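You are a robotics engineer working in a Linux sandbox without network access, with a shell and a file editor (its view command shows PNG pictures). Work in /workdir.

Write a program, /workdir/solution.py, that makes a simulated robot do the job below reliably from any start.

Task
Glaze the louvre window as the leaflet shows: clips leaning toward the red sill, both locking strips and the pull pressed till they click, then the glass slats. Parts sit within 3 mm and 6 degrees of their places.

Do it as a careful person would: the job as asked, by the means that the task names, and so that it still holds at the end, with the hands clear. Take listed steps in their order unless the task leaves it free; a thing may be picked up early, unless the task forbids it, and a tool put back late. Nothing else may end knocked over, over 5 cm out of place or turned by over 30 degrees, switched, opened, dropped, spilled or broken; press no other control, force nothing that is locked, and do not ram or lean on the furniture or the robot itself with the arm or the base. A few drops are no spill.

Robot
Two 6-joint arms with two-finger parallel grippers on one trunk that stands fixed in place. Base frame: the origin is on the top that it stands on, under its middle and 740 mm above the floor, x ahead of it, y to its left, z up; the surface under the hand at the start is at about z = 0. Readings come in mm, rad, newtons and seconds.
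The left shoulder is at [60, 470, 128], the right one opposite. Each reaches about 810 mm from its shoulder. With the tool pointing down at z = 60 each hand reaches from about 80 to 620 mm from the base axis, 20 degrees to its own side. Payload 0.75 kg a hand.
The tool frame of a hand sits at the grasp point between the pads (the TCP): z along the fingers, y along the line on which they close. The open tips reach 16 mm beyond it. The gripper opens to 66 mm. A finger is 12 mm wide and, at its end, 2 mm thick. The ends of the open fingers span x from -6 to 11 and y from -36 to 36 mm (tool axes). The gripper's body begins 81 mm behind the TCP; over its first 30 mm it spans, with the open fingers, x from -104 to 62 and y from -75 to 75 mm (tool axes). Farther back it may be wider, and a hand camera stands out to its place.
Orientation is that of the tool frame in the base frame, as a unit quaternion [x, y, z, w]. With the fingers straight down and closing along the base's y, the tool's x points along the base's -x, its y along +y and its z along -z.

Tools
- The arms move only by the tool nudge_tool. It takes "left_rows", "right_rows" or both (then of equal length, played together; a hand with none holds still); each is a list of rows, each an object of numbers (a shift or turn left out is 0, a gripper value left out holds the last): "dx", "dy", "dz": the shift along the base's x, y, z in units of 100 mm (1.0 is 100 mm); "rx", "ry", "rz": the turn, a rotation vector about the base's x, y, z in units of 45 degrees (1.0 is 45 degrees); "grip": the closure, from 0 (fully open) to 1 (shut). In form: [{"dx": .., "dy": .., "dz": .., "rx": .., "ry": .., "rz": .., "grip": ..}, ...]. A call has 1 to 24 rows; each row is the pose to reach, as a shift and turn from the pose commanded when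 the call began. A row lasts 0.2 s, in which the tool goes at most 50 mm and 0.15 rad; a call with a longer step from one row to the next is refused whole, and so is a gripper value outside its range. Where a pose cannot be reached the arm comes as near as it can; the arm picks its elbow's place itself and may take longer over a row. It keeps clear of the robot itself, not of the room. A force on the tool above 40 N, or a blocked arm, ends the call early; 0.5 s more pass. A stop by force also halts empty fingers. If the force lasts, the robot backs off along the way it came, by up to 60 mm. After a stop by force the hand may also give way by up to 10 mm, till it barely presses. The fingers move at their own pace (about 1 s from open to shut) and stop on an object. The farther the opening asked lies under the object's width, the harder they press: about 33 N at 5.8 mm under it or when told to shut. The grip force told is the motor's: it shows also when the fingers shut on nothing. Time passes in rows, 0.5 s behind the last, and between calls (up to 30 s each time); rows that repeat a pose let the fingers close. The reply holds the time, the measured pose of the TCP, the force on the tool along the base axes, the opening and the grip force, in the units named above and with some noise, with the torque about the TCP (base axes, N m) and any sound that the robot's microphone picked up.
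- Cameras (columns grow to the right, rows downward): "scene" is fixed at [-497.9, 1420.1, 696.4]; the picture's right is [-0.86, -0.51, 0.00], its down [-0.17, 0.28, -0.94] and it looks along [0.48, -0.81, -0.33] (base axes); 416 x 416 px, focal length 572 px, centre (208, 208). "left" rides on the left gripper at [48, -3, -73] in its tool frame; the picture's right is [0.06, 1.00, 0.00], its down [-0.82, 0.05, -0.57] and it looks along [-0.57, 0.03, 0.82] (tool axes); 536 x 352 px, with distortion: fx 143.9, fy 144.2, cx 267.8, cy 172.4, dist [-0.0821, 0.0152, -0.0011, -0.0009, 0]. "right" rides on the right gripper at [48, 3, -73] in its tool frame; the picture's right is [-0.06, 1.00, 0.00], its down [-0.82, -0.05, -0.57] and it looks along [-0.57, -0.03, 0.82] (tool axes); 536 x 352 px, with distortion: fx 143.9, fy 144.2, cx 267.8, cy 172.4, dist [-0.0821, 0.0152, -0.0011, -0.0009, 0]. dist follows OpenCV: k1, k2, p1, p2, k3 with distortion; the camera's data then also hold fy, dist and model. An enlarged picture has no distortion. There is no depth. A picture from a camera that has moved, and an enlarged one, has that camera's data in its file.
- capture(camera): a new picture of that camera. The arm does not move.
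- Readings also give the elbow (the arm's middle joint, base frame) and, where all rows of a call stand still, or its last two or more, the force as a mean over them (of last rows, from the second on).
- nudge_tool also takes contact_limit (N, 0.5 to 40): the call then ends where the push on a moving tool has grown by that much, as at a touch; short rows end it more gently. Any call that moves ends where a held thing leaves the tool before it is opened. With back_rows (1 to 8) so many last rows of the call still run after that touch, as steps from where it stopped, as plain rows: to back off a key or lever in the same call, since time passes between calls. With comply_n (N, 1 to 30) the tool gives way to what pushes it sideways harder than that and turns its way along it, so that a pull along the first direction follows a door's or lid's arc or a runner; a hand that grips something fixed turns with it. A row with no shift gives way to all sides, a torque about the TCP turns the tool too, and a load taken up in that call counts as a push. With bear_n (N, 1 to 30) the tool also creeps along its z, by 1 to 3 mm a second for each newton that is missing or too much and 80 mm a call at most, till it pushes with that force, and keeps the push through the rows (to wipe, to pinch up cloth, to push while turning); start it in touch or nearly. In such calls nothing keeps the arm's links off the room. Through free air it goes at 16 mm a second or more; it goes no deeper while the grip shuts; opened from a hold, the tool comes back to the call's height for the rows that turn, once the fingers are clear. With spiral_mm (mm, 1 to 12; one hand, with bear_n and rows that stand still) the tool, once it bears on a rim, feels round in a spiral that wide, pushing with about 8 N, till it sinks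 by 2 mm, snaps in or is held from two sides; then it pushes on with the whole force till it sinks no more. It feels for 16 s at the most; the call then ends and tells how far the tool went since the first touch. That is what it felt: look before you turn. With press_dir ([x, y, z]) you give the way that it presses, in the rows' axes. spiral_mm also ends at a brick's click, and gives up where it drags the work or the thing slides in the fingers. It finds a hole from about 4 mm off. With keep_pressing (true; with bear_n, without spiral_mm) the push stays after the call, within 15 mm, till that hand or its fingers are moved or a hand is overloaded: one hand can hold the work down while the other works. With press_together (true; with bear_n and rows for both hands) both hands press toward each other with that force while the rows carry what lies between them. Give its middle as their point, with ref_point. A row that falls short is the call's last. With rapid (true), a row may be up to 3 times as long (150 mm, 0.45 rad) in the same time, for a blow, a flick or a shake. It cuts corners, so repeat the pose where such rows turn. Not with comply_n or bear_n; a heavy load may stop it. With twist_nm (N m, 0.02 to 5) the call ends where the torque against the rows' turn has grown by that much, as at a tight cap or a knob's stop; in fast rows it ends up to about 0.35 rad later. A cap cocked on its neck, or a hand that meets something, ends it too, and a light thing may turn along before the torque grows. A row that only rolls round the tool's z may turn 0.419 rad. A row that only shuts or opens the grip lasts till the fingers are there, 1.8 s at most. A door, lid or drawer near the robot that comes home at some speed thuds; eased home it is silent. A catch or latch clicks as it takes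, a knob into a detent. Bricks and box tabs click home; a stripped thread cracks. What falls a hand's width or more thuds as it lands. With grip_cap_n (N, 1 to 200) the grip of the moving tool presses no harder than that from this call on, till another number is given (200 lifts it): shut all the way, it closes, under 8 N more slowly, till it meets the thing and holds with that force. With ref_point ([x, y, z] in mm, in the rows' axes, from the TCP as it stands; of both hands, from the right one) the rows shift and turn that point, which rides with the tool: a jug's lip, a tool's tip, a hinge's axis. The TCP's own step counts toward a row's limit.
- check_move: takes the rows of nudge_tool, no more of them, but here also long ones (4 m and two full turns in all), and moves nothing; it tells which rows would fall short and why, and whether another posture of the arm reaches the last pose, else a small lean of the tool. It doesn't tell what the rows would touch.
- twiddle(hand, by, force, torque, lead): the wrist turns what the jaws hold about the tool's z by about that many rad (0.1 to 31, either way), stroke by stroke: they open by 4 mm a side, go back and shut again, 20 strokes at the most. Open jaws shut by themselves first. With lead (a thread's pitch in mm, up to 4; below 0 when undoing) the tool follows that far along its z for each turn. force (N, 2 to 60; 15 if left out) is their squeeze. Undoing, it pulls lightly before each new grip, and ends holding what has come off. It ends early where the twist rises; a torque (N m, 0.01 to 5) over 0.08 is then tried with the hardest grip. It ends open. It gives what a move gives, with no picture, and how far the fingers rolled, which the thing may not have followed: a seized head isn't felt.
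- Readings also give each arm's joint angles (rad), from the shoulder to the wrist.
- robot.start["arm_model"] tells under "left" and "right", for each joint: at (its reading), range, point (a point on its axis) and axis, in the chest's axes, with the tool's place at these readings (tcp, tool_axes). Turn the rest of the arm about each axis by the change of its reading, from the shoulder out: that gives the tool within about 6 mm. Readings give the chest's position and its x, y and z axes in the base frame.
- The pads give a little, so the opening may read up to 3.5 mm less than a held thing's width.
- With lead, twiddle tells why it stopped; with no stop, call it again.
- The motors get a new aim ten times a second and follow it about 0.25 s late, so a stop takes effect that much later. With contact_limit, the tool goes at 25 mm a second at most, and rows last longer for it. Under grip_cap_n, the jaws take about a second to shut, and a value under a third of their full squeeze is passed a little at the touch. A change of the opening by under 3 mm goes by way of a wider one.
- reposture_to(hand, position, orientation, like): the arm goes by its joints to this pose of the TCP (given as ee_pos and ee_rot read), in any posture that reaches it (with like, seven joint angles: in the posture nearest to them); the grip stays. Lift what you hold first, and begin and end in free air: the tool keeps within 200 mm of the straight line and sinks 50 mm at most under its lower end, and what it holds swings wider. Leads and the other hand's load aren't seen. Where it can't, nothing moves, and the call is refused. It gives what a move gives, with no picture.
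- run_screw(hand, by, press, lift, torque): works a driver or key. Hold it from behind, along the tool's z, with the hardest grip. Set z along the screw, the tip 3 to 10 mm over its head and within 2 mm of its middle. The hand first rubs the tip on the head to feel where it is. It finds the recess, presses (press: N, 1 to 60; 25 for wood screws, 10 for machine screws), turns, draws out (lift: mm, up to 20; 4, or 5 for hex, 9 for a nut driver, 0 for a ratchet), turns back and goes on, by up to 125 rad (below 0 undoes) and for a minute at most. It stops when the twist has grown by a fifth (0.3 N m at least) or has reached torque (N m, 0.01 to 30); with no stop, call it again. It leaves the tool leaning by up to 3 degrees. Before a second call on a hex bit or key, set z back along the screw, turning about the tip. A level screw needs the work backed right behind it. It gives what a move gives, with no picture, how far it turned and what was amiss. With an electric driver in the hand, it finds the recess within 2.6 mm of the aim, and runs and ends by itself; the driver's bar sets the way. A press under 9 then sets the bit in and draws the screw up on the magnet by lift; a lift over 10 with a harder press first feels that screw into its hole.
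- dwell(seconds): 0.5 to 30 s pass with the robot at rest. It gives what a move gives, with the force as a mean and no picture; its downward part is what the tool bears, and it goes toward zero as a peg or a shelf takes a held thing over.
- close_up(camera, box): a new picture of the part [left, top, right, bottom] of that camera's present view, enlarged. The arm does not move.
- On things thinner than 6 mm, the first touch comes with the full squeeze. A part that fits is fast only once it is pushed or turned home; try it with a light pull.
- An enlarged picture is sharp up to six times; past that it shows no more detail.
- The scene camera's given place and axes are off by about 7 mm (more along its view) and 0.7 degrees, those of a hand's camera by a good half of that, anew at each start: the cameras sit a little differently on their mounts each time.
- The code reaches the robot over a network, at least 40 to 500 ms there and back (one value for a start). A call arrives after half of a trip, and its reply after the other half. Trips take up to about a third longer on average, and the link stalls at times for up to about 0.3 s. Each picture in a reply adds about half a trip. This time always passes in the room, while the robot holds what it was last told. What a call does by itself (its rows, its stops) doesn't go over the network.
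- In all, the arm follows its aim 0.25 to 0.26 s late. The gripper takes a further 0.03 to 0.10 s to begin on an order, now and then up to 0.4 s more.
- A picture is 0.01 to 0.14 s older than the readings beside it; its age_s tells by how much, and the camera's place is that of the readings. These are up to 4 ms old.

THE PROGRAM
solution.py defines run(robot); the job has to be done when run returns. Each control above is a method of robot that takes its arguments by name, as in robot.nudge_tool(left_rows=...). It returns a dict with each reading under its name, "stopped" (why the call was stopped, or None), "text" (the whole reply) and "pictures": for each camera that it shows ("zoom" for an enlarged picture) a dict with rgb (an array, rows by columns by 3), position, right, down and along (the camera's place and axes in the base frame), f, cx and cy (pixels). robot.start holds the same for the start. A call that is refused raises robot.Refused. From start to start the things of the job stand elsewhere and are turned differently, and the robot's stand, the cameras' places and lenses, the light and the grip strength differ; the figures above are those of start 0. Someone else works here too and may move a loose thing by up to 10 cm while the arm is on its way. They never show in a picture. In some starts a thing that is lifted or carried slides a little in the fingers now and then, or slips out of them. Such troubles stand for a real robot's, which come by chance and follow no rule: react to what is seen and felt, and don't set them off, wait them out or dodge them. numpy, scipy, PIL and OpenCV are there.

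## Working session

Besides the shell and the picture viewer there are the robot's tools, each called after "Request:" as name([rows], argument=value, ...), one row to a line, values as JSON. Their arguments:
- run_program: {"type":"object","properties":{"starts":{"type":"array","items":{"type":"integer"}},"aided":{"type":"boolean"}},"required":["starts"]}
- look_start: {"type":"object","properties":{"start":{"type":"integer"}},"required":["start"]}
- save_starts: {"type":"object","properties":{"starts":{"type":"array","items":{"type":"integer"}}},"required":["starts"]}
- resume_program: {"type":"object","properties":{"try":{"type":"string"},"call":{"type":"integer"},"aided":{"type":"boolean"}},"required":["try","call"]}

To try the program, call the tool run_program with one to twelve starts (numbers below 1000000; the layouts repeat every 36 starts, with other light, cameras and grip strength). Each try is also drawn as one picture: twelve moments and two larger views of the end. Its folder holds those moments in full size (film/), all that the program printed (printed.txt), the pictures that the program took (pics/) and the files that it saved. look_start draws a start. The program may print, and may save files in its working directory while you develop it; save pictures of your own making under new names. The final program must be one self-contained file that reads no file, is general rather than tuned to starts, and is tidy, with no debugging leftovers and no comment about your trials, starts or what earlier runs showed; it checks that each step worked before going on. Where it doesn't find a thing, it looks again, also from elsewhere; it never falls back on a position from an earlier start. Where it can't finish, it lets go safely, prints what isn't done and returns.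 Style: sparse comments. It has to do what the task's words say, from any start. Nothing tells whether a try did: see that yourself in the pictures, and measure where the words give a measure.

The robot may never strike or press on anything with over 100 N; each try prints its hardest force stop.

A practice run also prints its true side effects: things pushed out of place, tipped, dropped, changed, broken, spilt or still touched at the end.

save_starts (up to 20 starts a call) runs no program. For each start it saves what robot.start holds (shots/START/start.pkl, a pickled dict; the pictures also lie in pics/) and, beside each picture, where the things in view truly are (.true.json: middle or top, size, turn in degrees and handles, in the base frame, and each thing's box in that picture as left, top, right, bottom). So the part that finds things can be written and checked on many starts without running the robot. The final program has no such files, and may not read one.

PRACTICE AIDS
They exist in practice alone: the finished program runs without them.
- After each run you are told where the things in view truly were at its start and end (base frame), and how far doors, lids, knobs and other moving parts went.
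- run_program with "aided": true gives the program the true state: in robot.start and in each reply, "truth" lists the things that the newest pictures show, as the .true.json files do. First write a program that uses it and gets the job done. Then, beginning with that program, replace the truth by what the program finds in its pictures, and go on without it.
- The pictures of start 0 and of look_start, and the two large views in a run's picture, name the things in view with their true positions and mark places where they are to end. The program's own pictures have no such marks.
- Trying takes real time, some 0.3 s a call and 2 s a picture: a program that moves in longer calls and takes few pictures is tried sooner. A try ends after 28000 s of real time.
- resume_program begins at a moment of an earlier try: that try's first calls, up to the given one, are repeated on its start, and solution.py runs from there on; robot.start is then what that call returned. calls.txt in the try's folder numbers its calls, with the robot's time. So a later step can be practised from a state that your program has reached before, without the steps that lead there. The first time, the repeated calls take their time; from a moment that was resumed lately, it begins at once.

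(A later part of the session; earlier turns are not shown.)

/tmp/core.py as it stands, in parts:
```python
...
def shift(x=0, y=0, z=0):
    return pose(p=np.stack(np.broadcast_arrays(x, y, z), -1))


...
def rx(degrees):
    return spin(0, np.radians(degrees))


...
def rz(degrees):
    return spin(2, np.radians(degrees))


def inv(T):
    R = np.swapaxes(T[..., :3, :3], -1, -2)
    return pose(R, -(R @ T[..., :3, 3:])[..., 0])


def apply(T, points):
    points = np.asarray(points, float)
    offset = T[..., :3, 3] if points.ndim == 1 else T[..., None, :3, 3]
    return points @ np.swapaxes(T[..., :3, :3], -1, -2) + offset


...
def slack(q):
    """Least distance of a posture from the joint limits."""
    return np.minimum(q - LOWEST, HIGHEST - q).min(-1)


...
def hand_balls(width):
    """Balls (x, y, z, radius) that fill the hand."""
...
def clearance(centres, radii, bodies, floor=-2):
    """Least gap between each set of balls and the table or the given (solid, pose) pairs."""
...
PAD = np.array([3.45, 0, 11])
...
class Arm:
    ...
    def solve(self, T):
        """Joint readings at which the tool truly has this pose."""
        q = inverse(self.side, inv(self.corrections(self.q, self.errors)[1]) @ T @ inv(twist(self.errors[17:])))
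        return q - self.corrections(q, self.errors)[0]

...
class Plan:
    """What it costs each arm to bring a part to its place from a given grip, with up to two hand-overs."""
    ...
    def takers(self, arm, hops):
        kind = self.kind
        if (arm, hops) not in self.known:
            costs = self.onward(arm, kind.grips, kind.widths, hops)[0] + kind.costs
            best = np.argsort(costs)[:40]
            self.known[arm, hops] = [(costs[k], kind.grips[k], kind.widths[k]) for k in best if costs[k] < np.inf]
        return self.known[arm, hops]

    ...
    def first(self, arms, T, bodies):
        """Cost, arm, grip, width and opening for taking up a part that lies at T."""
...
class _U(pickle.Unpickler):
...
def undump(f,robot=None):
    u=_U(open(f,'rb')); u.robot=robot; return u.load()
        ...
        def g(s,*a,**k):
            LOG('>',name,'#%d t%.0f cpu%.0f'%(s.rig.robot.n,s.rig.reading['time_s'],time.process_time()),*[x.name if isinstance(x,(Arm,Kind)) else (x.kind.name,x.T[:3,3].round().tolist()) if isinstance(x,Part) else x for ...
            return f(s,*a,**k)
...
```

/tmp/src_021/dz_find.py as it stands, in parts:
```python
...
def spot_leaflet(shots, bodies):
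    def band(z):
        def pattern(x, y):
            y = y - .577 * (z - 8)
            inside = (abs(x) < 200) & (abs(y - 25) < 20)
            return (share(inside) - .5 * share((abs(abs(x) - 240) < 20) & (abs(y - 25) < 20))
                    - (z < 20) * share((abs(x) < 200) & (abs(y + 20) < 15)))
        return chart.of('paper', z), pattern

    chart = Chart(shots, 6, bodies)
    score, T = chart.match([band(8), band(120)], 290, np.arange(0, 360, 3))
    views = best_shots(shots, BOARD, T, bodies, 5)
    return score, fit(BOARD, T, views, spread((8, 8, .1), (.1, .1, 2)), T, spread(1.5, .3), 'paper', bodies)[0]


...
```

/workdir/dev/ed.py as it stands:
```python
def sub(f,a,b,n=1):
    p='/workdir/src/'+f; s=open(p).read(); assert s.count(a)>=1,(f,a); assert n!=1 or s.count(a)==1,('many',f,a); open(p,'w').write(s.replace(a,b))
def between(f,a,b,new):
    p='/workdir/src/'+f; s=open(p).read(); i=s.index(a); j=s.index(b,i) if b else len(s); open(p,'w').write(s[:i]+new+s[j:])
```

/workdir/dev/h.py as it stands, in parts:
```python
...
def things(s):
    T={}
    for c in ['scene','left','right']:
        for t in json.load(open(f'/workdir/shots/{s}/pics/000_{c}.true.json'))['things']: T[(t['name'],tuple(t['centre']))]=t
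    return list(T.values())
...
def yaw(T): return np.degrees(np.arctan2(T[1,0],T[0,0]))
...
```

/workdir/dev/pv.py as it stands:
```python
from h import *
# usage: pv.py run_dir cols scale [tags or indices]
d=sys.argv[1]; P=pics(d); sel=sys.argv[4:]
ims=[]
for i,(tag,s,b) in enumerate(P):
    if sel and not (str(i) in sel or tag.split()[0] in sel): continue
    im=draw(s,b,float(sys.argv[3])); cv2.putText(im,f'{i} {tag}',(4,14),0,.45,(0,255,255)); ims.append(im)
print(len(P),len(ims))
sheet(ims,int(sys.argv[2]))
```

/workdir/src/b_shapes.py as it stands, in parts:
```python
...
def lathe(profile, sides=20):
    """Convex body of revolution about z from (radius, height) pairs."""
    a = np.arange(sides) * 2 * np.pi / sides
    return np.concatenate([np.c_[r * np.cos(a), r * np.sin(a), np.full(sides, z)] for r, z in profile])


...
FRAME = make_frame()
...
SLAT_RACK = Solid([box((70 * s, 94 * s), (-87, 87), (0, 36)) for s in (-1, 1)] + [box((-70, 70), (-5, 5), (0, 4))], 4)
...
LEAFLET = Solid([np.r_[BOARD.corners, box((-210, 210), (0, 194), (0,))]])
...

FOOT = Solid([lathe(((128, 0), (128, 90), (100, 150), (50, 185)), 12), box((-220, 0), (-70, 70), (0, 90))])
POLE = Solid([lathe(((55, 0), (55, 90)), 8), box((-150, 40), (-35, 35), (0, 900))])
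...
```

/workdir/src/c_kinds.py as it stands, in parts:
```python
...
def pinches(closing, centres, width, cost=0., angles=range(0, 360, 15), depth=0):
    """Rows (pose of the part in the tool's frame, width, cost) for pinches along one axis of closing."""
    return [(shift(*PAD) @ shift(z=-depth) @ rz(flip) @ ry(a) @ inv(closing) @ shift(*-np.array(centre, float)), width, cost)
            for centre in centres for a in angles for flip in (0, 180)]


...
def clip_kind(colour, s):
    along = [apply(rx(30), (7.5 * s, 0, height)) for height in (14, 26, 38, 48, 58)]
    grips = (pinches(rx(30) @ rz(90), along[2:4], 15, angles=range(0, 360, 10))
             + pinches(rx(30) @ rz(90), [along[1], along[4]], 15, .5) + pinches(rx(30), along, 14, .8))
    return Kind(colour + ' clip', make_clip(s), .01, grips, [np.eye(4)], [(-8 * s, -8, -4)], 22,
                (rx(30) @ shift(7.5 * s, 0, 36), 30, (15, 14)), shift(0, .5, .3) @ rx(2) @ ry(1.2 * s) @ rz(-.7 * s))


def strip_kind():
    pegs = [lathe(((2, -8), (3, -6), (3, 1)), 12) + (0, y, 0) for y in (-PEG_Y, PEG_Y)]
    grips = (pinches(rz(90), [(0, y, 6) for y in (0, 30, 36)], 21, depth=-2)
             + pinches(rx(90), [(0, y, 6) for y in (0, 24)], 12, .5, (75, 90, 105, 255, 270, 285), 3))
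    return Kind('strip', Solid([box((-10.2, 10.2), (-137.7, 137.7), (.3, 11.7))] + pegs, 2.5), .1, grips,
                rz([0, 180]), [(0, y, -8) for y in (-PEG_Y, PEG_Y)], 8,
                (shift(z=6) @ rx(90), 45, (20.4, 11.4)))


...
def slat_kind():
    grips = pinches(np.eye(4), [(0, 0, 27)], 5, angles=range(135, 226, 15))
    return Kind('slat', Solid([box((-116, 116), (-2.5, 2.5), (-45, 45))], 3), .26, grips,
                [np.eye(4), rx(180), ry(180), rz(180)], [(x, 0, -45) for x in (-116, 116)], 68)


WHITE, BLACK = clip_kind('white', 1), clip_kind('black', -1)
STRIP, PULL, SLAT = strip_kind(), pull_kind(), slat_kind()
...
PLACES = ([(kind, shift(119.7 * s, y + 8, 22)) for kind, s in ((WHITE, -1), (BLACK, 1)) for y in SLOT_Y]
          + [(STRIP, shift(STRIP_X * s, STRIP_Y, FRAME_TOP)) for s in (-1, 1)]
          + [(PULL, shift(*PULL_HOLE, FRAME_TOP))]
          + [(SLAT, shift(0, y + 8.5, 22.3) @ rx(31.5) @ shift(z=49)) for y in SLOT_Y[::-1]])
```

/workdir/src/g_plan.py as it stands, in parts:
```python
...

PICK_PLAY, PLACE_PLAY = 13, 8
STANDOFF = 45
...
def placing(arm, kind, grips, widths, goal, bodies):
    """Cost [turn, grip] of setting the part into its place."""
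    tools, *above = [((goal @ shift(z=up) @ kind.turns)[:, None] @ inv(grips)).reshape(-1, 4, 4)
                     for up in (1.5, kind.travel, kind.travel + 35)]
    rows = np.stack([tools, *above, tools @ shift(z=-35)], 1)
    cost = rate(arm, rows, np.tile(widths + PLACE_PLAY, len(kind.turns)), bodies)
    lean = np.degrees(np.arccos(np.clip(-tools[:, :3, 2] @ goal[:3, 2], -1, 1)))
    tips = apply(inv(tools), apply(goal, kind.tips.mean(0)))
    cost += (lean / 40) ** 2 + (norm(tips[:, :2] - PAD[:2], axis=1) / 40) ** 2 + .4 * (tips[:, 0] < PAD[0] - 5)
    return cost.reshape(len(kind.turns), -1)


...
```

View /workdir/start0/pics/000_left.png

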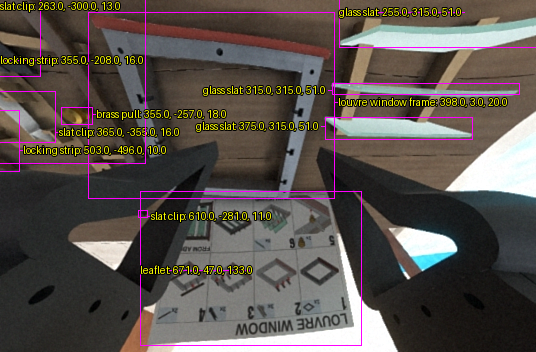

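```bash
cd /workdir/dev && python3 - <<'E'
from ed import *
sub('b_shapes.py','lathe(((128, 0), (128, 90), (100, 150), (50, 185)), 12)','lathe(((118, 0), (120, 90), (96, 150), (50, 185)), 16)')
sub('c_kinds.py','''    grips = (pinches(rx(30) @ rz(90), along[2:4], 15, angles=range(0, 360, 10))
''','''    grips = (pinches(rx(30) @ rz(90), along[2:4], 15, angles=range(0, 360, 10))
             + pinches(rx(30) @ rz(90), along[2:4], 15, 1, depth=-3.5) + pinches(rx(30), along[2:4], 14, 1.5, depth=-3.5)
''')
sub('c_kinds.py','''    grips = (pinches(rz(90), [(0, y, 6) for y in (0, 30, 36)], 21, depth=-2)
             + pinches(rx(90), [(0, y, 6) for y in (0, 24)], 12, .5, (75, 90, 105, 255, 270, 285), 3))
''','''    grips = pinches(rx(90), [(0, y, 6) for y in (0, 24)], 12, .5, (75, 90, 105, 255, 270, 285), 3)
    for y in range(0, 57, 7):
        grips += pinches(rz(90), [(0, y, 6)], 21, (y / 50) ** 2, range(0, 360, 10 if y else 15), -2)
''')
sub('c_kinds.py','''    grips = pinches(np.eye(4), [(0, 0, 27)], 5, angles=range(135, 226, 15))
''','''    grips = [grip for x in (0, 12, 24) for grip in pinches(np.eye(4), [(x, 0, 27)], 5, x / 12, range(130, 231, 10))]
''')
sub('c_kinds.py','rx(31.5)','rx(32.2)')
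sub('dz_find.py','290, np.arange(0, 360, 3))','290, np.arange(-165, -14, 3))')
E
cat > s5.py <<'E'
from h import *
job,_=undump('/workdir/runs/022_start72/k0.pkl')
for a in job.arms: a.errors*=0
def layout(s):
    t=things(s); g=lambda n:[x for x in t if x['name']==n]
    P=lambda x,z=None: shift(*x['centre'][:2],x['centre'][2] if z is None else z)@rz(x['yaw'])
    F=P(g('louvre window frame')[0],0); B=[]
    for x in g('leaflet'): B.append((LEAFLET,P(x,0)@shift(y=-96.5)))
    S=[P(x) for x in g('glass slat')]
    B.append((SLAT_RACK,shift(*np.mean([x[:2,3] for x in S],0))@rz(90)))
    return F,B,S
if __name__=='__main__':
  print([len(k.grips) for k in (WHITE,STRIP,PULL,SLAT)])
  for s in map(int,sys.argv[1:]) if sys.argv[1:] else range(36):
    F,B,S=layout(s); out=[]
    for k,(kind,place) in enumerate(PLACES):
        bodies=[(FRAME,F)]+[(kk.solid,F@p@kk.seat) for kk,p in PLACES[:k]]+B+[(SLAT.solid,T) for T in S[:min(3,11-k)]]
        plan=Plan(kind,F@place,bodies); t=[plan.takers(a,0) for a in job.arms]
        c=[x[0][0] if x else np.inf for x in t]
        out.append('%s%.1f'%('LR'[np.argmin(c)],min(c)))
        if kind is SLAT:
            out[-1]+='('+','.join('%.0f'%min(99,plan.first(job.arms,T,[b for b in bodies if not np.allclose(b[1],T)]+[(SLAT.solid,U) for U in S if U is not T])[0]) for T in sorted(S,key=lambda T:T[0,3]))+')' if k!=10 else ''
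    print(s,F[:2,3],round(yaw(F)),*out)
E
time OMP_NUM_THREADS=1 python3 s5.py
```

```text
[488, 379, 26, 50]
0 [398.   3.] -96 L0.2 L0.2 L0.2 R0.2 R0.2 R0.2 L1.6 R1.6 R0.0 L0.0(0,0,0) L0.0 L0.0(0,0,0)
1 [278. 143.] -89 L0.2 L0.2 L0.2 L0.2 L0.2 L0.2 L1.6 R1.6 L0.0 L0.0(0,0,0) L0.0 L0.2(1,0,0)
2 [319.  74.] 179 L0.2 L0.2 L0.4 L0.2 L0.2 L0.2 L1.9 L1.6 L0.0 L0.0(0,0,0) L0.0 L0.0(0,0,0)
3 [397. 112.] -95 L0.2 L0.2 L0.2 L0.2 L0.2 L0.8 L1.6 R1.9 L0.0 L0.0(0,0,0) L0.0 L0.0(0,0,0)
4 [385. 167.] -180 L0.2 L0.2 L0.3 L0.2 L0.2 L0.2 L1.9 L1.6 L0.0 L0.0(0,0,0) L0.0 L0.0(0,0,0)
5 [370. 151.] 87 L0.4 L0.2 L0.2 L0.2 L0.2 L0.2 L1.6 L1.6 L0.0 L0.3(1,0,0) L1.1 L4.2(4,4,4)
6 [356. 185.] 180 L0.2 L0.2 L0.2 L0.2 L0.2 L0.2 L1.6 L1.6 L0.0 L0.0(0,0,0) L0.0 L0.0(0,0,0)
7 [385.   2.] -95 L0.2 L0.2 L0.2 R0.2 R0.2 R0.2 L1.6 R1.6 L0.0 R0.0(0,0,0) L0.0 R0.0(0,0,0)
8 [343.  99.] -91 L0.2 L0.2 L0.2 L0.2 L0.2 R0.4 L1.6 R1.6 L0.0 L0.0(0,0,0) L0.0 L0.0(0,0,0)
9 [262.  99.] -178 L0.2 L0.2 L0.2 L0.2 L0.2 L0.2 L1.6 L1.6 L0.0 L0.0(0,0,0) L0.0 L0.0(0,0,0)
10 [371. -25.] 179 L0.4 R0.7 R0.3 L0.2 L0.2 R0.2 L3.6 L1.6 L0.0 L0.0(0,0,0) L0.0 L0.0(0,0,0)
11 [396. -88.] -89 L0.2 L0.2 L0.5 R0.2 R0.2 R0.2 L1.7 R1.6 R0.0 R0.0(1,1,1) R0.0 R0.0(0,0,0)
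12 [347.  85.] 0 L0.2 L0.2 L0.2 L0.7 L0.2 L0.2 L1.7 L1.6 R0.0 R0.2(1,1,1) R0.0 R0.0(4,4,4)
13 [353. 104.] -87 L0.2 L0.2 L0.2 L0.2 R0.2 R0.4 L1.6 R1.6 L0.0 L0.0(0,0,0) L0.0 L0.0(0,0,0)
14 [400.  73.] -176 L0.2 L0.4 L1.5 L0.2 L0.2 L0.2 L2.2 L1.6 L0.0 L0.0(0,0,0) L0.0 L0.0(0,0,0)
15 [289. 124.] -90 L0.2 L0.2 L0.2 L0.2 L0.2 L0.2 Linf R1.6 L0.0 L0.0(0,0,0) L0.0 L0.0(0,0,0)
16 [381.  87.] -87 L0.2 L0.2 L0.2 L0.2 R0.2 R0.4 L1.6 R1.6 L0.0 L0.0(0,0,0) L0.0 L0.0(0,0,0)
17 [341. 106.] -87 L0.2 L0.2 L0.2 L0.2 L0.2 R0.4 L1.6 R1.6 L0.0 L0.0(0,0,0) L0.0 L0.0(0,0,0)
18 [264. 139.] 5 L0.2 L0.2 L0.2 L0.2 L0.2 L0.2 L2.0 L1.6 L0.0 L0.4(1,0,0) R0.0 R0.0(4,4,4)
19 [320. 172.] -88 L0.2 L0.2 L0.2 L0.2 L0.2 L0.2 L2.5 L1.6 L0.0 L0.0(0,0,0) L0.0 L0.0(0,0,0)
20 [399.  91.] -89 L0.2 L0.2 L0.2 L0.2 R0.2 R0.8 L1.6 R1.9 L0.0 L0.0(0,0,0) L0.0 L0.0(0,0,0)
21 [379.  85.] -89 L0.2 L0.2 L0.2 L0.2 R0.2 R0.4 L1.6 R1.6 L0.0 L0.0(0,0,0) L0.0 L0.0(0,0,0)
22 [375. 125.] -178 L0.2 L0.2 L0.4 L0.2 L0.2 L0.2 L1.9 L1.6 L0.0 L0.0(0,0,0) L0.0 L0.0(0,0,0)
23 [264. 140.] -175 L0.2 L0.2 L0.2 L0.2 L0.2 L0.2 L1.6 L1.6 L0.0 L0.0(0,0,0) L0.0 L0.0(0,0,0)
24 [334. 149.] -86 L0.2 L0.2 L0.2 L0.2 L0.2 L0.2 L1.6 L1.6 L0.0 L0.0(0,0,0) L0.0 L0.0(0,0,0)
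25 [292. 146.] -87 L0.2 L0.2 L0.2 L0.2 L0.2 L0.2 L1.6 R1.6 L0.0 L0.0(0,0,0) L0.0 L0.0(0,0,0)
26 [374. 106.] 170 L0.2 L0.3 L0.8 L0.2 L0.2 L0.2 L2.1 L1.6 L0.0 L0.0(0,0,0) L0.0 L0.0(0,0,0)
27 [353.  87.] -92 L0.2 L0.2 L0.2 L0.2 R0.2 R0.2 L1.6 R1.6 L0.0 L0.0(0,0,0) L0.0 L0.0(0,0,0)
28 [346. 102.] 1 R0.2 L0.2 L0.2 L0.7 L0.2 L0.2 L1.7 L1.6 R0.0 R0.7(1,1,1) R0.0 R0.0(4,4,4)
29 [375. 101.] -96 L0.2 L0.2 L0.2 L0.2 R0.2 R0.4 L1.6 R1.6 L0.0 L0.0(0,0,0) L0.0 L0.0(0,0,0)
30 [301. 114.] -85 L0.2 L0.2 L0.2 L0.2 L0.2 L0.2 L1.6 R1.6 L0.0 L0.0(0,0,0) L0.0 L0.0(0,0,0)
31 [361.  96.] -90 L0.2 L0.2 L0.2 L0.2 R0.2 R0.4 L1.6 R1.6 L0.0 L0.0(0,0,0) L0.0 L0.0(0,0,0)
32 [357. 153.] -95 L0.2 L0.2 L0.2 L0.2 L0.2 L0.2 L1.6 L1.6 L0.0 L0.0(0,0,0) L0.0 L0.0(0,0,0)
33 [402.  12.] -90 L0.2 L0.2 L0.2 R0.2 R0.2 R0.2 L1.6 R1.6 L0.0 L0.0(0,0,0) L0.0 L0.0(0,0,0)
34 [331. 108.] -86 L0.2 L0.2 L0.2 L0.2 L0.2 L0.4 L1.6 R1.6 L0.0 L0.0(0,0,0) L0.0 L0.0(0,0,0)
35 [389.   4.] -83 L0.2 L0.2 L0.2 R0.2 R0.2 R0.2 L1.6 R1.6 L0.0 L0.0(0,0,0) L0.0 L0.0(0,0,0)
real	0m26.693s
user	0m26.246s
sys	0m0.400s
```

```bash
cd /workdir/dev && python3 - <<'E'
from ed import *
sub('g_plan.py','np.tile(widths + PLACE_PLAY, len(kind.turns)), bodies)\n    lean','np.tile(widths + PLACE_PLAY, len(kind.turns)), bodies, -2)\n    lean')
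sub('g_plan.py','PICK_PLAY, PLACE_PLAY = 13, 8','PICK_PLAY, PLACE_PLAY = 13, 7')
E
cat > s6.py <<'E'
from s5 import *
for s in (0,15,19,10,14,5):
  F,B,S=layout(s)
  for k in (6,7) if s!=5 else (10,11):
    kind,place=PLACES[k]
    bodies=[(FRAME,F)]+[(kk.solid,F@p@kk.seat) for kk,p in PLACES[:k]]+B+[(SLAT.solid,T) for T in S[:min(3,11-k)]]
    for arm in job.arms:
        c=placing(arm,kind,kind.grips,kind.widths,F@place,bodies)+kind.costs
        for i in np.argsort(c.ravel())[:2]:
            t,g=np.unravel_index(i,c.shape)
            if c[t,g]==np.inf: continue
            tool=F@place@shift(z=1.5)@kind.turns[t]@inv(kind.grips[g]); b=hand_balls(kind.widths[g]+7)
            gaps=[clearance(apply(tool,b[:,:3]),b[:,3],[x]).round(1) for x in bodies]
            loc=inv(F@place)@tool
            print(s,k,arm.name,'%.1f'%c[t,g],apply(loc,PAD).round(),loc[:3,2],'frame',gaps[0],'clips',min(gaps[1:7]),'rest',min(gaps[7:]),'slack %.2f'%slack(arm.solve(tool)))
E
OMP_NUM_THREADS=1 python3 s6.py
```

```text
0 6 left 1.6 [-0. 28. 10.] [-0. -0. -1.] frame 4.5 clips 4.2 rest 30.0 slack 0.53
0 6 left 1.9 [-0. 28.  9.] [ 0.    0.17 -0.98] frame 3.9 clips 3.7 rest 29.2 slack 0.63
0 7 right 1.6 [-0. 28. 10.] [-0. -0. -1.] frame 4.5 clips 4.2 rest 30.0 slack 0.61
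0 7 right 1.9 [-0. 28.  9.] [ 0.    0.17 -0.98] frame 3.9 clips 3.7 rest 30.0 slack 0.68
15 6 left 4.0 [-0. 21.  9.] [-0.   -0.17 -0.98] frame 3.9 clips -0.9 rest -0.6 slack 0.96
15 6 left 4.1 [  0. -28.   9.] [ 0.    0.17 -0.98] frame 3.9 clips 1.6 rest -0.6 slack 0.64
15 7 left 1.6 [-0. 28. 10.] [-0. -0. -1.] frame 4.5 clips 4.2 rest 30.0 slack 0.39
15 7 left 1.9 [-0. 28.  9.] [ 0.    0.17 -0.98] frame 3.9 clips 3.7 rest 30.0 slack 0.46
15 7 right 1.6 [-0. 28. 10.] [-0. -0. -1.] frame 4.5 clips 4.2 rest 30.0 slack 0.47
15 7 right 1.9 [-0. 28.  9.] [ 0.    0.17 -0.98] frame 3.9 clips 3.7 rest 30.0 slack 0.53
19 6 left 2.3 [  0. -29.   9.] [ 0.    0.34 -0.94] frame 3.3 clips 6.0 rest 3.0 slack 0.49
19 6 left 2.3 [  0. -35.   9.] [ 0.    0.17 -0.98] frame 3.9 clips 7.5 rest 3.3 slack 0.58
19 7 left 1.6 [ 0. 28. 10.] [-0. -0. -1.] frame 4.5 clips 4.2 rest 30.0 slack 0.49
19 7 left 1.9 [-0. 28.  9.] [ 0.    0.17 -0.98] frame 3.9 clips 3.7 rest 30.0 slack 0.56
19 7 right 2.1 [ -0. -35.   9.] [ 0.    0.17 -0.98] frame 3.9 clips 7.5 rest 30.0 slack 0.42
19 7 right 2.3 [ -0. -29.   9.] [ 0.    0.34 -0.94] frame 3.3 clips 6.0 rest 30.0 slack 0.45
10 6 left 3.1 [  0. -29.   9.] [ 0.    0.5  -0.87] frame 2.8 clips 2.0 rest 30.0 slack 0.21
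10 6 left 3.6 [  0. -29.   9.] [ 0.    0.5  -0.87] frame 2.9 clips 4.7 rest 30.0 slack 0.18
10 6 right 4.4 [ 0. 22.  9.] [-0.   -0.34 -0.94] frame 3.4 clips -0.8 rest 30.0 slack 0.31
10 6 right 4.8 [ 0. 29.  9.] [-0.   -0.34 -0.94] frame 3.4 clips -0.9 rest 30.0 slack 0.33
10 7 left 1.6 [-0. 28. 10.] [-0. -0. -1.] frame 4.5 clips 4.2 rest 30.0 slack 0.34
10 7 left 1.9 [-0. 28.  9.] [ 0.    0.17 -0.98] frame 3.9 clips 3.7 rest 30.0 slack 0.50
10 7 right 1.7 [-0. 28. 10.] [-0. -0. -1.] frame 4.5 clips 4.2 rest 30.0 slack 0.22
10 7 right 2.0 [ 0. 28. 10.] [-0. -0. -1.] frame 4.5 clips 4.2 rest 30.0 slack 0.74
14 6 left 2.2 [  0. -35.   9.] [ 0.    0.17 -0.98] frame 3.9 clips 7.5 rest 30.0 slack 0.29
14 6 left 2.3 [ -0. -29.   9.] [ 0.    0.34 -0.94] frame 3.3 clips 6.0 rest 30.0 slack 0.37
14 7 left 1.6 [ 0. 28. 10.] [-0. -0. -1.] frame 4.5 clips 4.2 rest 30.0 slack 0.62
14 7 left 1.9 [-0. 28.  9.] [ 0.    0.17 -0.98] frame 3.9 clips 3.7 rest 30.0 slack 0.73
14 7 right 1.6 [ 0. 28. 10.] [-0. -0. -1.] frame 4.5 clips 4.2 rest 30.0 slack 0.30
14 7 right 2.0 [ 0. 28. 10.] [-0. -0. -1.] frame 4.5 clips 4.2 rest 30.0 slack 0.41
5 10 left 1.1 [ 0.  0. 28.] [-0.34 -0.   -0.94] frame 30.0 clips 30.0 rest 30.0 slack 0.51
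5 10 left 1.1 [ 0.  0. 28.] [-0.34  0.   -0.94] frame 30.0 clips 30.0 rest 30.0 slack 0.51
5 11 left 4.2 [12.  0. 28.] [-0.64 -0.   -0.77] frame 30.0 clips 16.4 rest 26.6 slack 0.47
5 11 left 4.2 [ 0.  0. 28.] [-0.77  0.   -0.64] frame 26.1 clips 6.2 rest 14.4 slack 0.50
```

```bash
cd /workdir && grep 'find slat' runs/022_start*/log.txt | cut -c10-80 | head -34 | awk '{printf "%s | ", $0; if (NR%3==0) print ""}'; echo; awk '/mark k11/{f=1} f' runs/022_start41/log.txt | cut -c1-140 | grep -v -E ' (grasp|back_off|approach) w' | head -70
```

```text
start37/log.txt:   find slat 0.93 0.85 [329. 462.  54.] | start37/log.txt:   find slat 0.87 0.95 [269. 463.  53.] | start37/log.txt:   find slat 0.34 0.43 [209. 310.  52.] | 
start37/log.txt:   find slat 0.29 0.20 [-55. 215.  51.] | start37/log.txt:   find slat 0.24 0.14 [711. -84.  51.] | start41/log.txt:   find slat 0.93 0.85 [327. 466.  53.] | 
start41/log.txt:   find slat 0.88 0.87 [267. 466.  53.] | start41/log.txt:   find slat 0.45 0.49 [207. 337.  50.] | start41/log.txt:   find slat 0.17 0.11 [705. -85.  52.] | 
start41/log.txt:   find slat 0.19 0.13 [ 708. -162.   51.] | start41/log.txt:   find slat 0.62 0.70 [207. 429.  53.] | start41/log.txt:   find slat 0.45 0.14 [456. 145.  51.] | 
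start41/log.txt:   find slat 0.43 0.28 [433. 179.  51.] | start41/log.txt:   find slat 0.20 0.27 [420. 201.  50.] | start41/log.txt:   find slat 0.52 0.39 [415. 156.  51.] | 
start41/log.txt:   find slat 0.64 0.07 [448. 134.  50.] | start41/log.txt:   find slat 0.25 0.20 [-52. 231.  52.] | start41/log.txt:   find slat 0.56 0.15 [440. 145.  50.] | 
start41/log.txt:   find slat 0.27 0.48 [400. 155.  51.] | start41/log.txt:   find slat 0.22 0.19 [ 712. -107.   51.] | start41/log.txt:   find slat 0.56 0.10 [475. 148.  51.] | 
start41/log.txt:   find slat 0.65 0.20 [443. 145.  51.] | start41/log.txt:   find slat 0.57 0.17 [444. 145.  51.] | start41/log.txt:   find slat 0.40 0.35 [406. 205.  51.] | 
start41/log.txt:   find slat 0.31 0.28 [-58. 210.  52.] | start41/log.txt:   find slat 0.57 0.17 [441. 138.  51.] | start41/log.txt:   find slat 0.36 0.35 [408. 215.  52.] | 
start41/log.txt:   find slat 0.29 0.27 [-56. 225.  52.] | start41/log.txt:   find slat 0.51 0.18 [442. 142.  51.] | start41/log.txt:   find slat 0.45 0.29 [415. 188.  51.] | 
start41/log.txt:   find slat 0.19 0.11 [ 708. -114.   51.] | start42/log.txt:   find slat 0.95 0.87 [378. 468.  51.] | start42/log.txt:   find slat 0.94 0.90 [318. 467.  52.] | 
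start42/log.txt:   find slat 0.88 0.94 [257. 466.  52.] | 
== mark k11 call 498
> fill #498 t948 cpu66 11
> pick #498 t948 cpu66
> locate #498 t948 cpu66 ('slat', [207.0, 337.0, 50.0])
   seek slat 0.55 [206.3 339.3  51.8] tilt 0 low 6.3 pic 130
   seek slat 0.44 [206.4 337.7  51.9] tilt 0 low 6.6 pic 132
> search #507 t966 cpu68 ('slat', [207.0, 337.0, 50.0])
   find slat 0.62 0.70 [207. 429.  53.]
!!  the slat is not where it was
> recover #511 t972 cpu69
> pick #511 t972 cpu69
> locate #511 t972 cpu69 ('slat', [207.0, 429.0, 53.0])
   seek slat 0.77 [206.5 428.4  53.1] tilt 0 low 7.7 pic 134
   plan 4.1 left [-0. -0. 27.] [ 0.71  0.   -0.71] 5 18
   fit approach slat q 0.78 d [ 0.67 -1.46 -0.59] [-0.09 -0.04 -0.05] pic 136
   #521 l settle w17.6 z89.9 miss [ 0.2 -0.3 -0.2] [ 0.2 -0.1  0.1] F [ 0. -2.  4.]
   width 4.6 of 5.0
   bring left [4.41]
> insert #524 t994 cpu70 left 11
   #528 l insert w4.5 z152.2 miss [-0.1  0.4 -1.5] [ 0.1 -0.4 -0.2] F [23. -6. -3.]
   sight right True 0.68 [ 0.63 -0.43 -0.11  0.24 -0.19  0.03]
   sight left True 0.81 [ 0.78 -0.44  0.64 -0.12  0.02 -0.07]
   fit check_grip slat q 0.58 d [-1.99 -1.54 -0.24] [-1.54  0.01  0.23] pic 138
   fit check_grip slat q 0.69 d [-3.64 -5.1   0.84] [-4.53  0.03  0.21] pic 140
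   tips [[-4.7, 6.3, 76.0], [-4.7, 7.2, 77.7]]
   #533 l enter_slat w4.5 z160.3 miss [-0.3  0.3 -0.2] [ 0.1 -0.1 -0.1] F [19. -7. -4.]
   #534 l settle w4.5 z155.6 miss [0.  0.3 0.2] [-0.2  0.1 -0. ] F [19. -6. -2.]
   #536 l enter_slat w4.5 z136.9 miss [ 7.8  6.5 10.1] [ 1.2  1.8 -0.1] F [18. -1.  1.]
   sight right True 0.71 [ 0.92  0.31  0.28  0.06 -0.23 -0.25]
   sight left True 0.80 [-0.1  -0.23  0.26 -0.11 -0.09  0.29]
   fit check_grip slat q 0.74 d [ 0.88 -3.02  1.48] [ 0.09 -3.16 -0.08] pic 142
   tips [[-0.3, -3.6, 70.7], [-1.3, 0.1, 50.5]]
   #539 l insert w4.5 z159.7 miss [ 0.3  0.6 -0.7] [-0.1  0.1 -0. ] F [-17.   5.  -5.]
   sight right True 0.78 [ 0.63  0.19  0.14  0.12 -0.06 -0.05]
   sight left True 0.77 [-0.23 -0.39  0.24 -0.08  0.11  0.18]
   fit check_grip slat q 0.73 d [-0.58 -0.97 -0.72] [-0.09 -0.26  0.05] pic 144
   tips [[-0.7, -4.1, 97.4], [-1.7, 0.0, 76.0]]
   #542 l enter_slat w4.5 z160.0 miss [-0.1 -0.1 -1. ] [ 0.  -0.1 -0.3] F [-19.   8.  -6.]
   #543 l settle w4.5 z155.0 miss [ 0.7  0.9 -0.8] [-0.  -0.2 -0.3] F [23. -8.  0.]
   #544 l settle w4.5 z155.9 miss [-0.1  0.7  0.1] [ 0.1 -0.1 -0.1] F [24. -8. -1.]
   #546 l enter_slat w4.5 z135.5 miss [5.5 4.2 9. ] [1.  1.4 0.1] F [17. -4.  1.]
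   sight right True 0.80 [ 0.21  0.03  0.36  0.08 -0.09 -0.12]
   sight left True 0.71 [ 0.2  -0.29  0.03 -0.06 -0.12  0.22]
   fit check_grip slat q 0.75 d [ 0.57 -3.65  1.12] [ 0.11 -4.74 -0.34] pic 146
   tips [[-3.8, -1.3, 70.6], [-5.1, -0.6, 45.9]]
   #549 l insert w4.5 z162.2 miss [ 0.   0.3 -0.7] [ 0.2  0.1 -0. ] F [-19.   6.  -5.]
   sight right True 0.81 [ 0.19 -0.05  0.05  0.03  0.   -0.02]
   sight left True 0.71 [-0.04 -0.18  0.24 -0.04  0.17 -0.09]
   fit check_grip slat q 0.72 d [-0.35  1.11 -0.25] [-0.06  0.12  0.01] pic 148
   tips [[-2.3, -2.1, 101.5], [-3.6, -1.6, 77.2]]
   #552 l enter_slat w4.5 z159.2 miss [-0.7 -1.  -0.6] [0.1 0.2 0. ] F [-20.   6.  -7.]
   #553 l settle w4.5 z154.3 miss [-0.8  1.  -0.5] [ 0.1 -0.2 -0.4] F [11. -4. -3.]
   #554 l settle w4.5 z154.4 miss [ 0.   0.  -0.4] [ 0.1 -0.   0. ] F [-18.   6.  -5.]
   #555 l enter_slat w4.6 z135.5 miss [7.5 7.3 9.3] [ 1.2  1.6 -0.2] F [19. -3.  2.]
   sight right True 0.76 [-0.04 -0.03 -0.07 -0.03  0.01  0.  ]
   sight left True 0.81 [ 0.12  0.15 -0.02 -0.06 -0.12  0.1 ]
   fit check_grip slat q 0.74 d [ 0.41 -2.64  0.66] [ 0.3  -4.09 -0.55] pic 150
   tips [[0.3, -2.9, 70.4], [-0.8, -1.7, 47.4]]
   #558 l insert w4.5 z160.6 miss [ 1.   0.6 -1.2] [ 0.2 -0.1 -0.3] F [-20.   6.  -6.]
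   sight right True 0.82 [ 0.17 -0.09 -0.05  0.01  0.03  0.03]
   sight left True 0.78 [ 0.1  -0.37 -0.06 -0.09  0.16 -0.04]
   fit check_grip slat q 0.71 d [-0.13 -0.9   0.12] [-0.07  0.23  0.06] pic 152
   tips [[0.8, -5.2, 99.8], [-0.2, -2.2, 78.1]]
!!  the left arm does not reach
> recover #560 t1058 cpu73
   examine 0.74 [-0.12 -0.6   1.1   0.04  0.12  0.04] pic 154
   bring left [  inf   inf 12.15]
> hand_over #564 t1062 cpu74 left
   fit approach slat q 0.65 d [-3.29 -3.29 -3.02] [ 4.87  0.22 -0.22] pic 156
   #575 r settle w18.4 z171.0 miss [-0.8 -0.4 -0.4] [ 0.2 -0.1  0. ] F [-7. -3.  2.]
```

```bash
cd /workdir/dev && python3 pv.py 022_start41 2 1.1 130 131 134 135 140 141 142 143
```

```text
179 8
```

View /workdir/v/a.png

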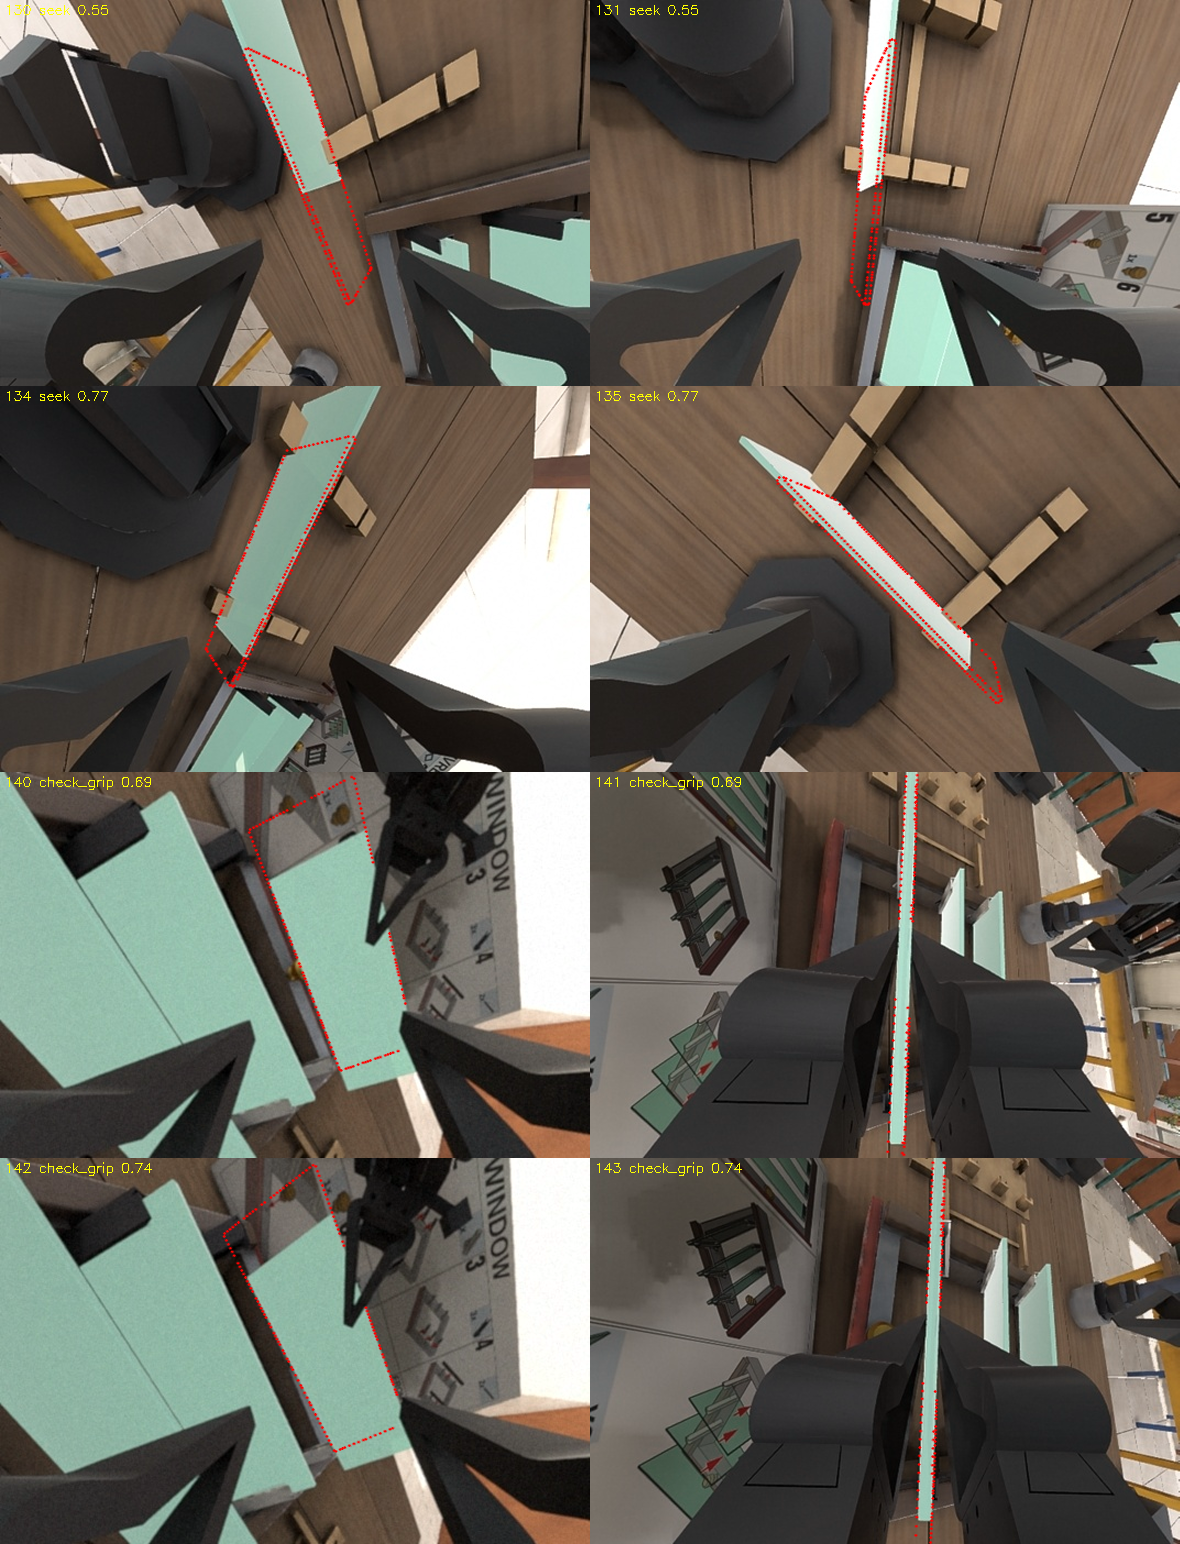

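```bash
cd /workdir; wc -l src/*.py; cat mk.sh
```

```text
   169 src/a_geo.py
   188 src/b_shapes.py
   112 src/c_kinds.py
   315 src/d_vision.py
   137 src/dz_find.py
   263 src/e_arm.py
   142 src/f_rig.py
   136 src/g_plan.py
   168 src/h_job.py
   358 src/i_job.py
    40 src/x_ctl.py
    94 src/x_dev.py
    43 src/x_e1.py
    25 src/x_e2.py
    31 src/x_e3.py
    32 src/x_e4.py
    21 src/x_foot.py
    12 src/x_full.py
    45 src/x_meas.py
    42 src/x_survey.py
  2373 total
#!/bin/bash
cd /workdir
export LC_ALL=C
if [ -z "$1" ]; then cat src/[a-w]*_*.py > solution.py; else cat src/[a-w]*_*.py src/x_dev.py src/$1 > solution.py; fi
python3 -m py_compile solution.py && wc -l solution.py
```

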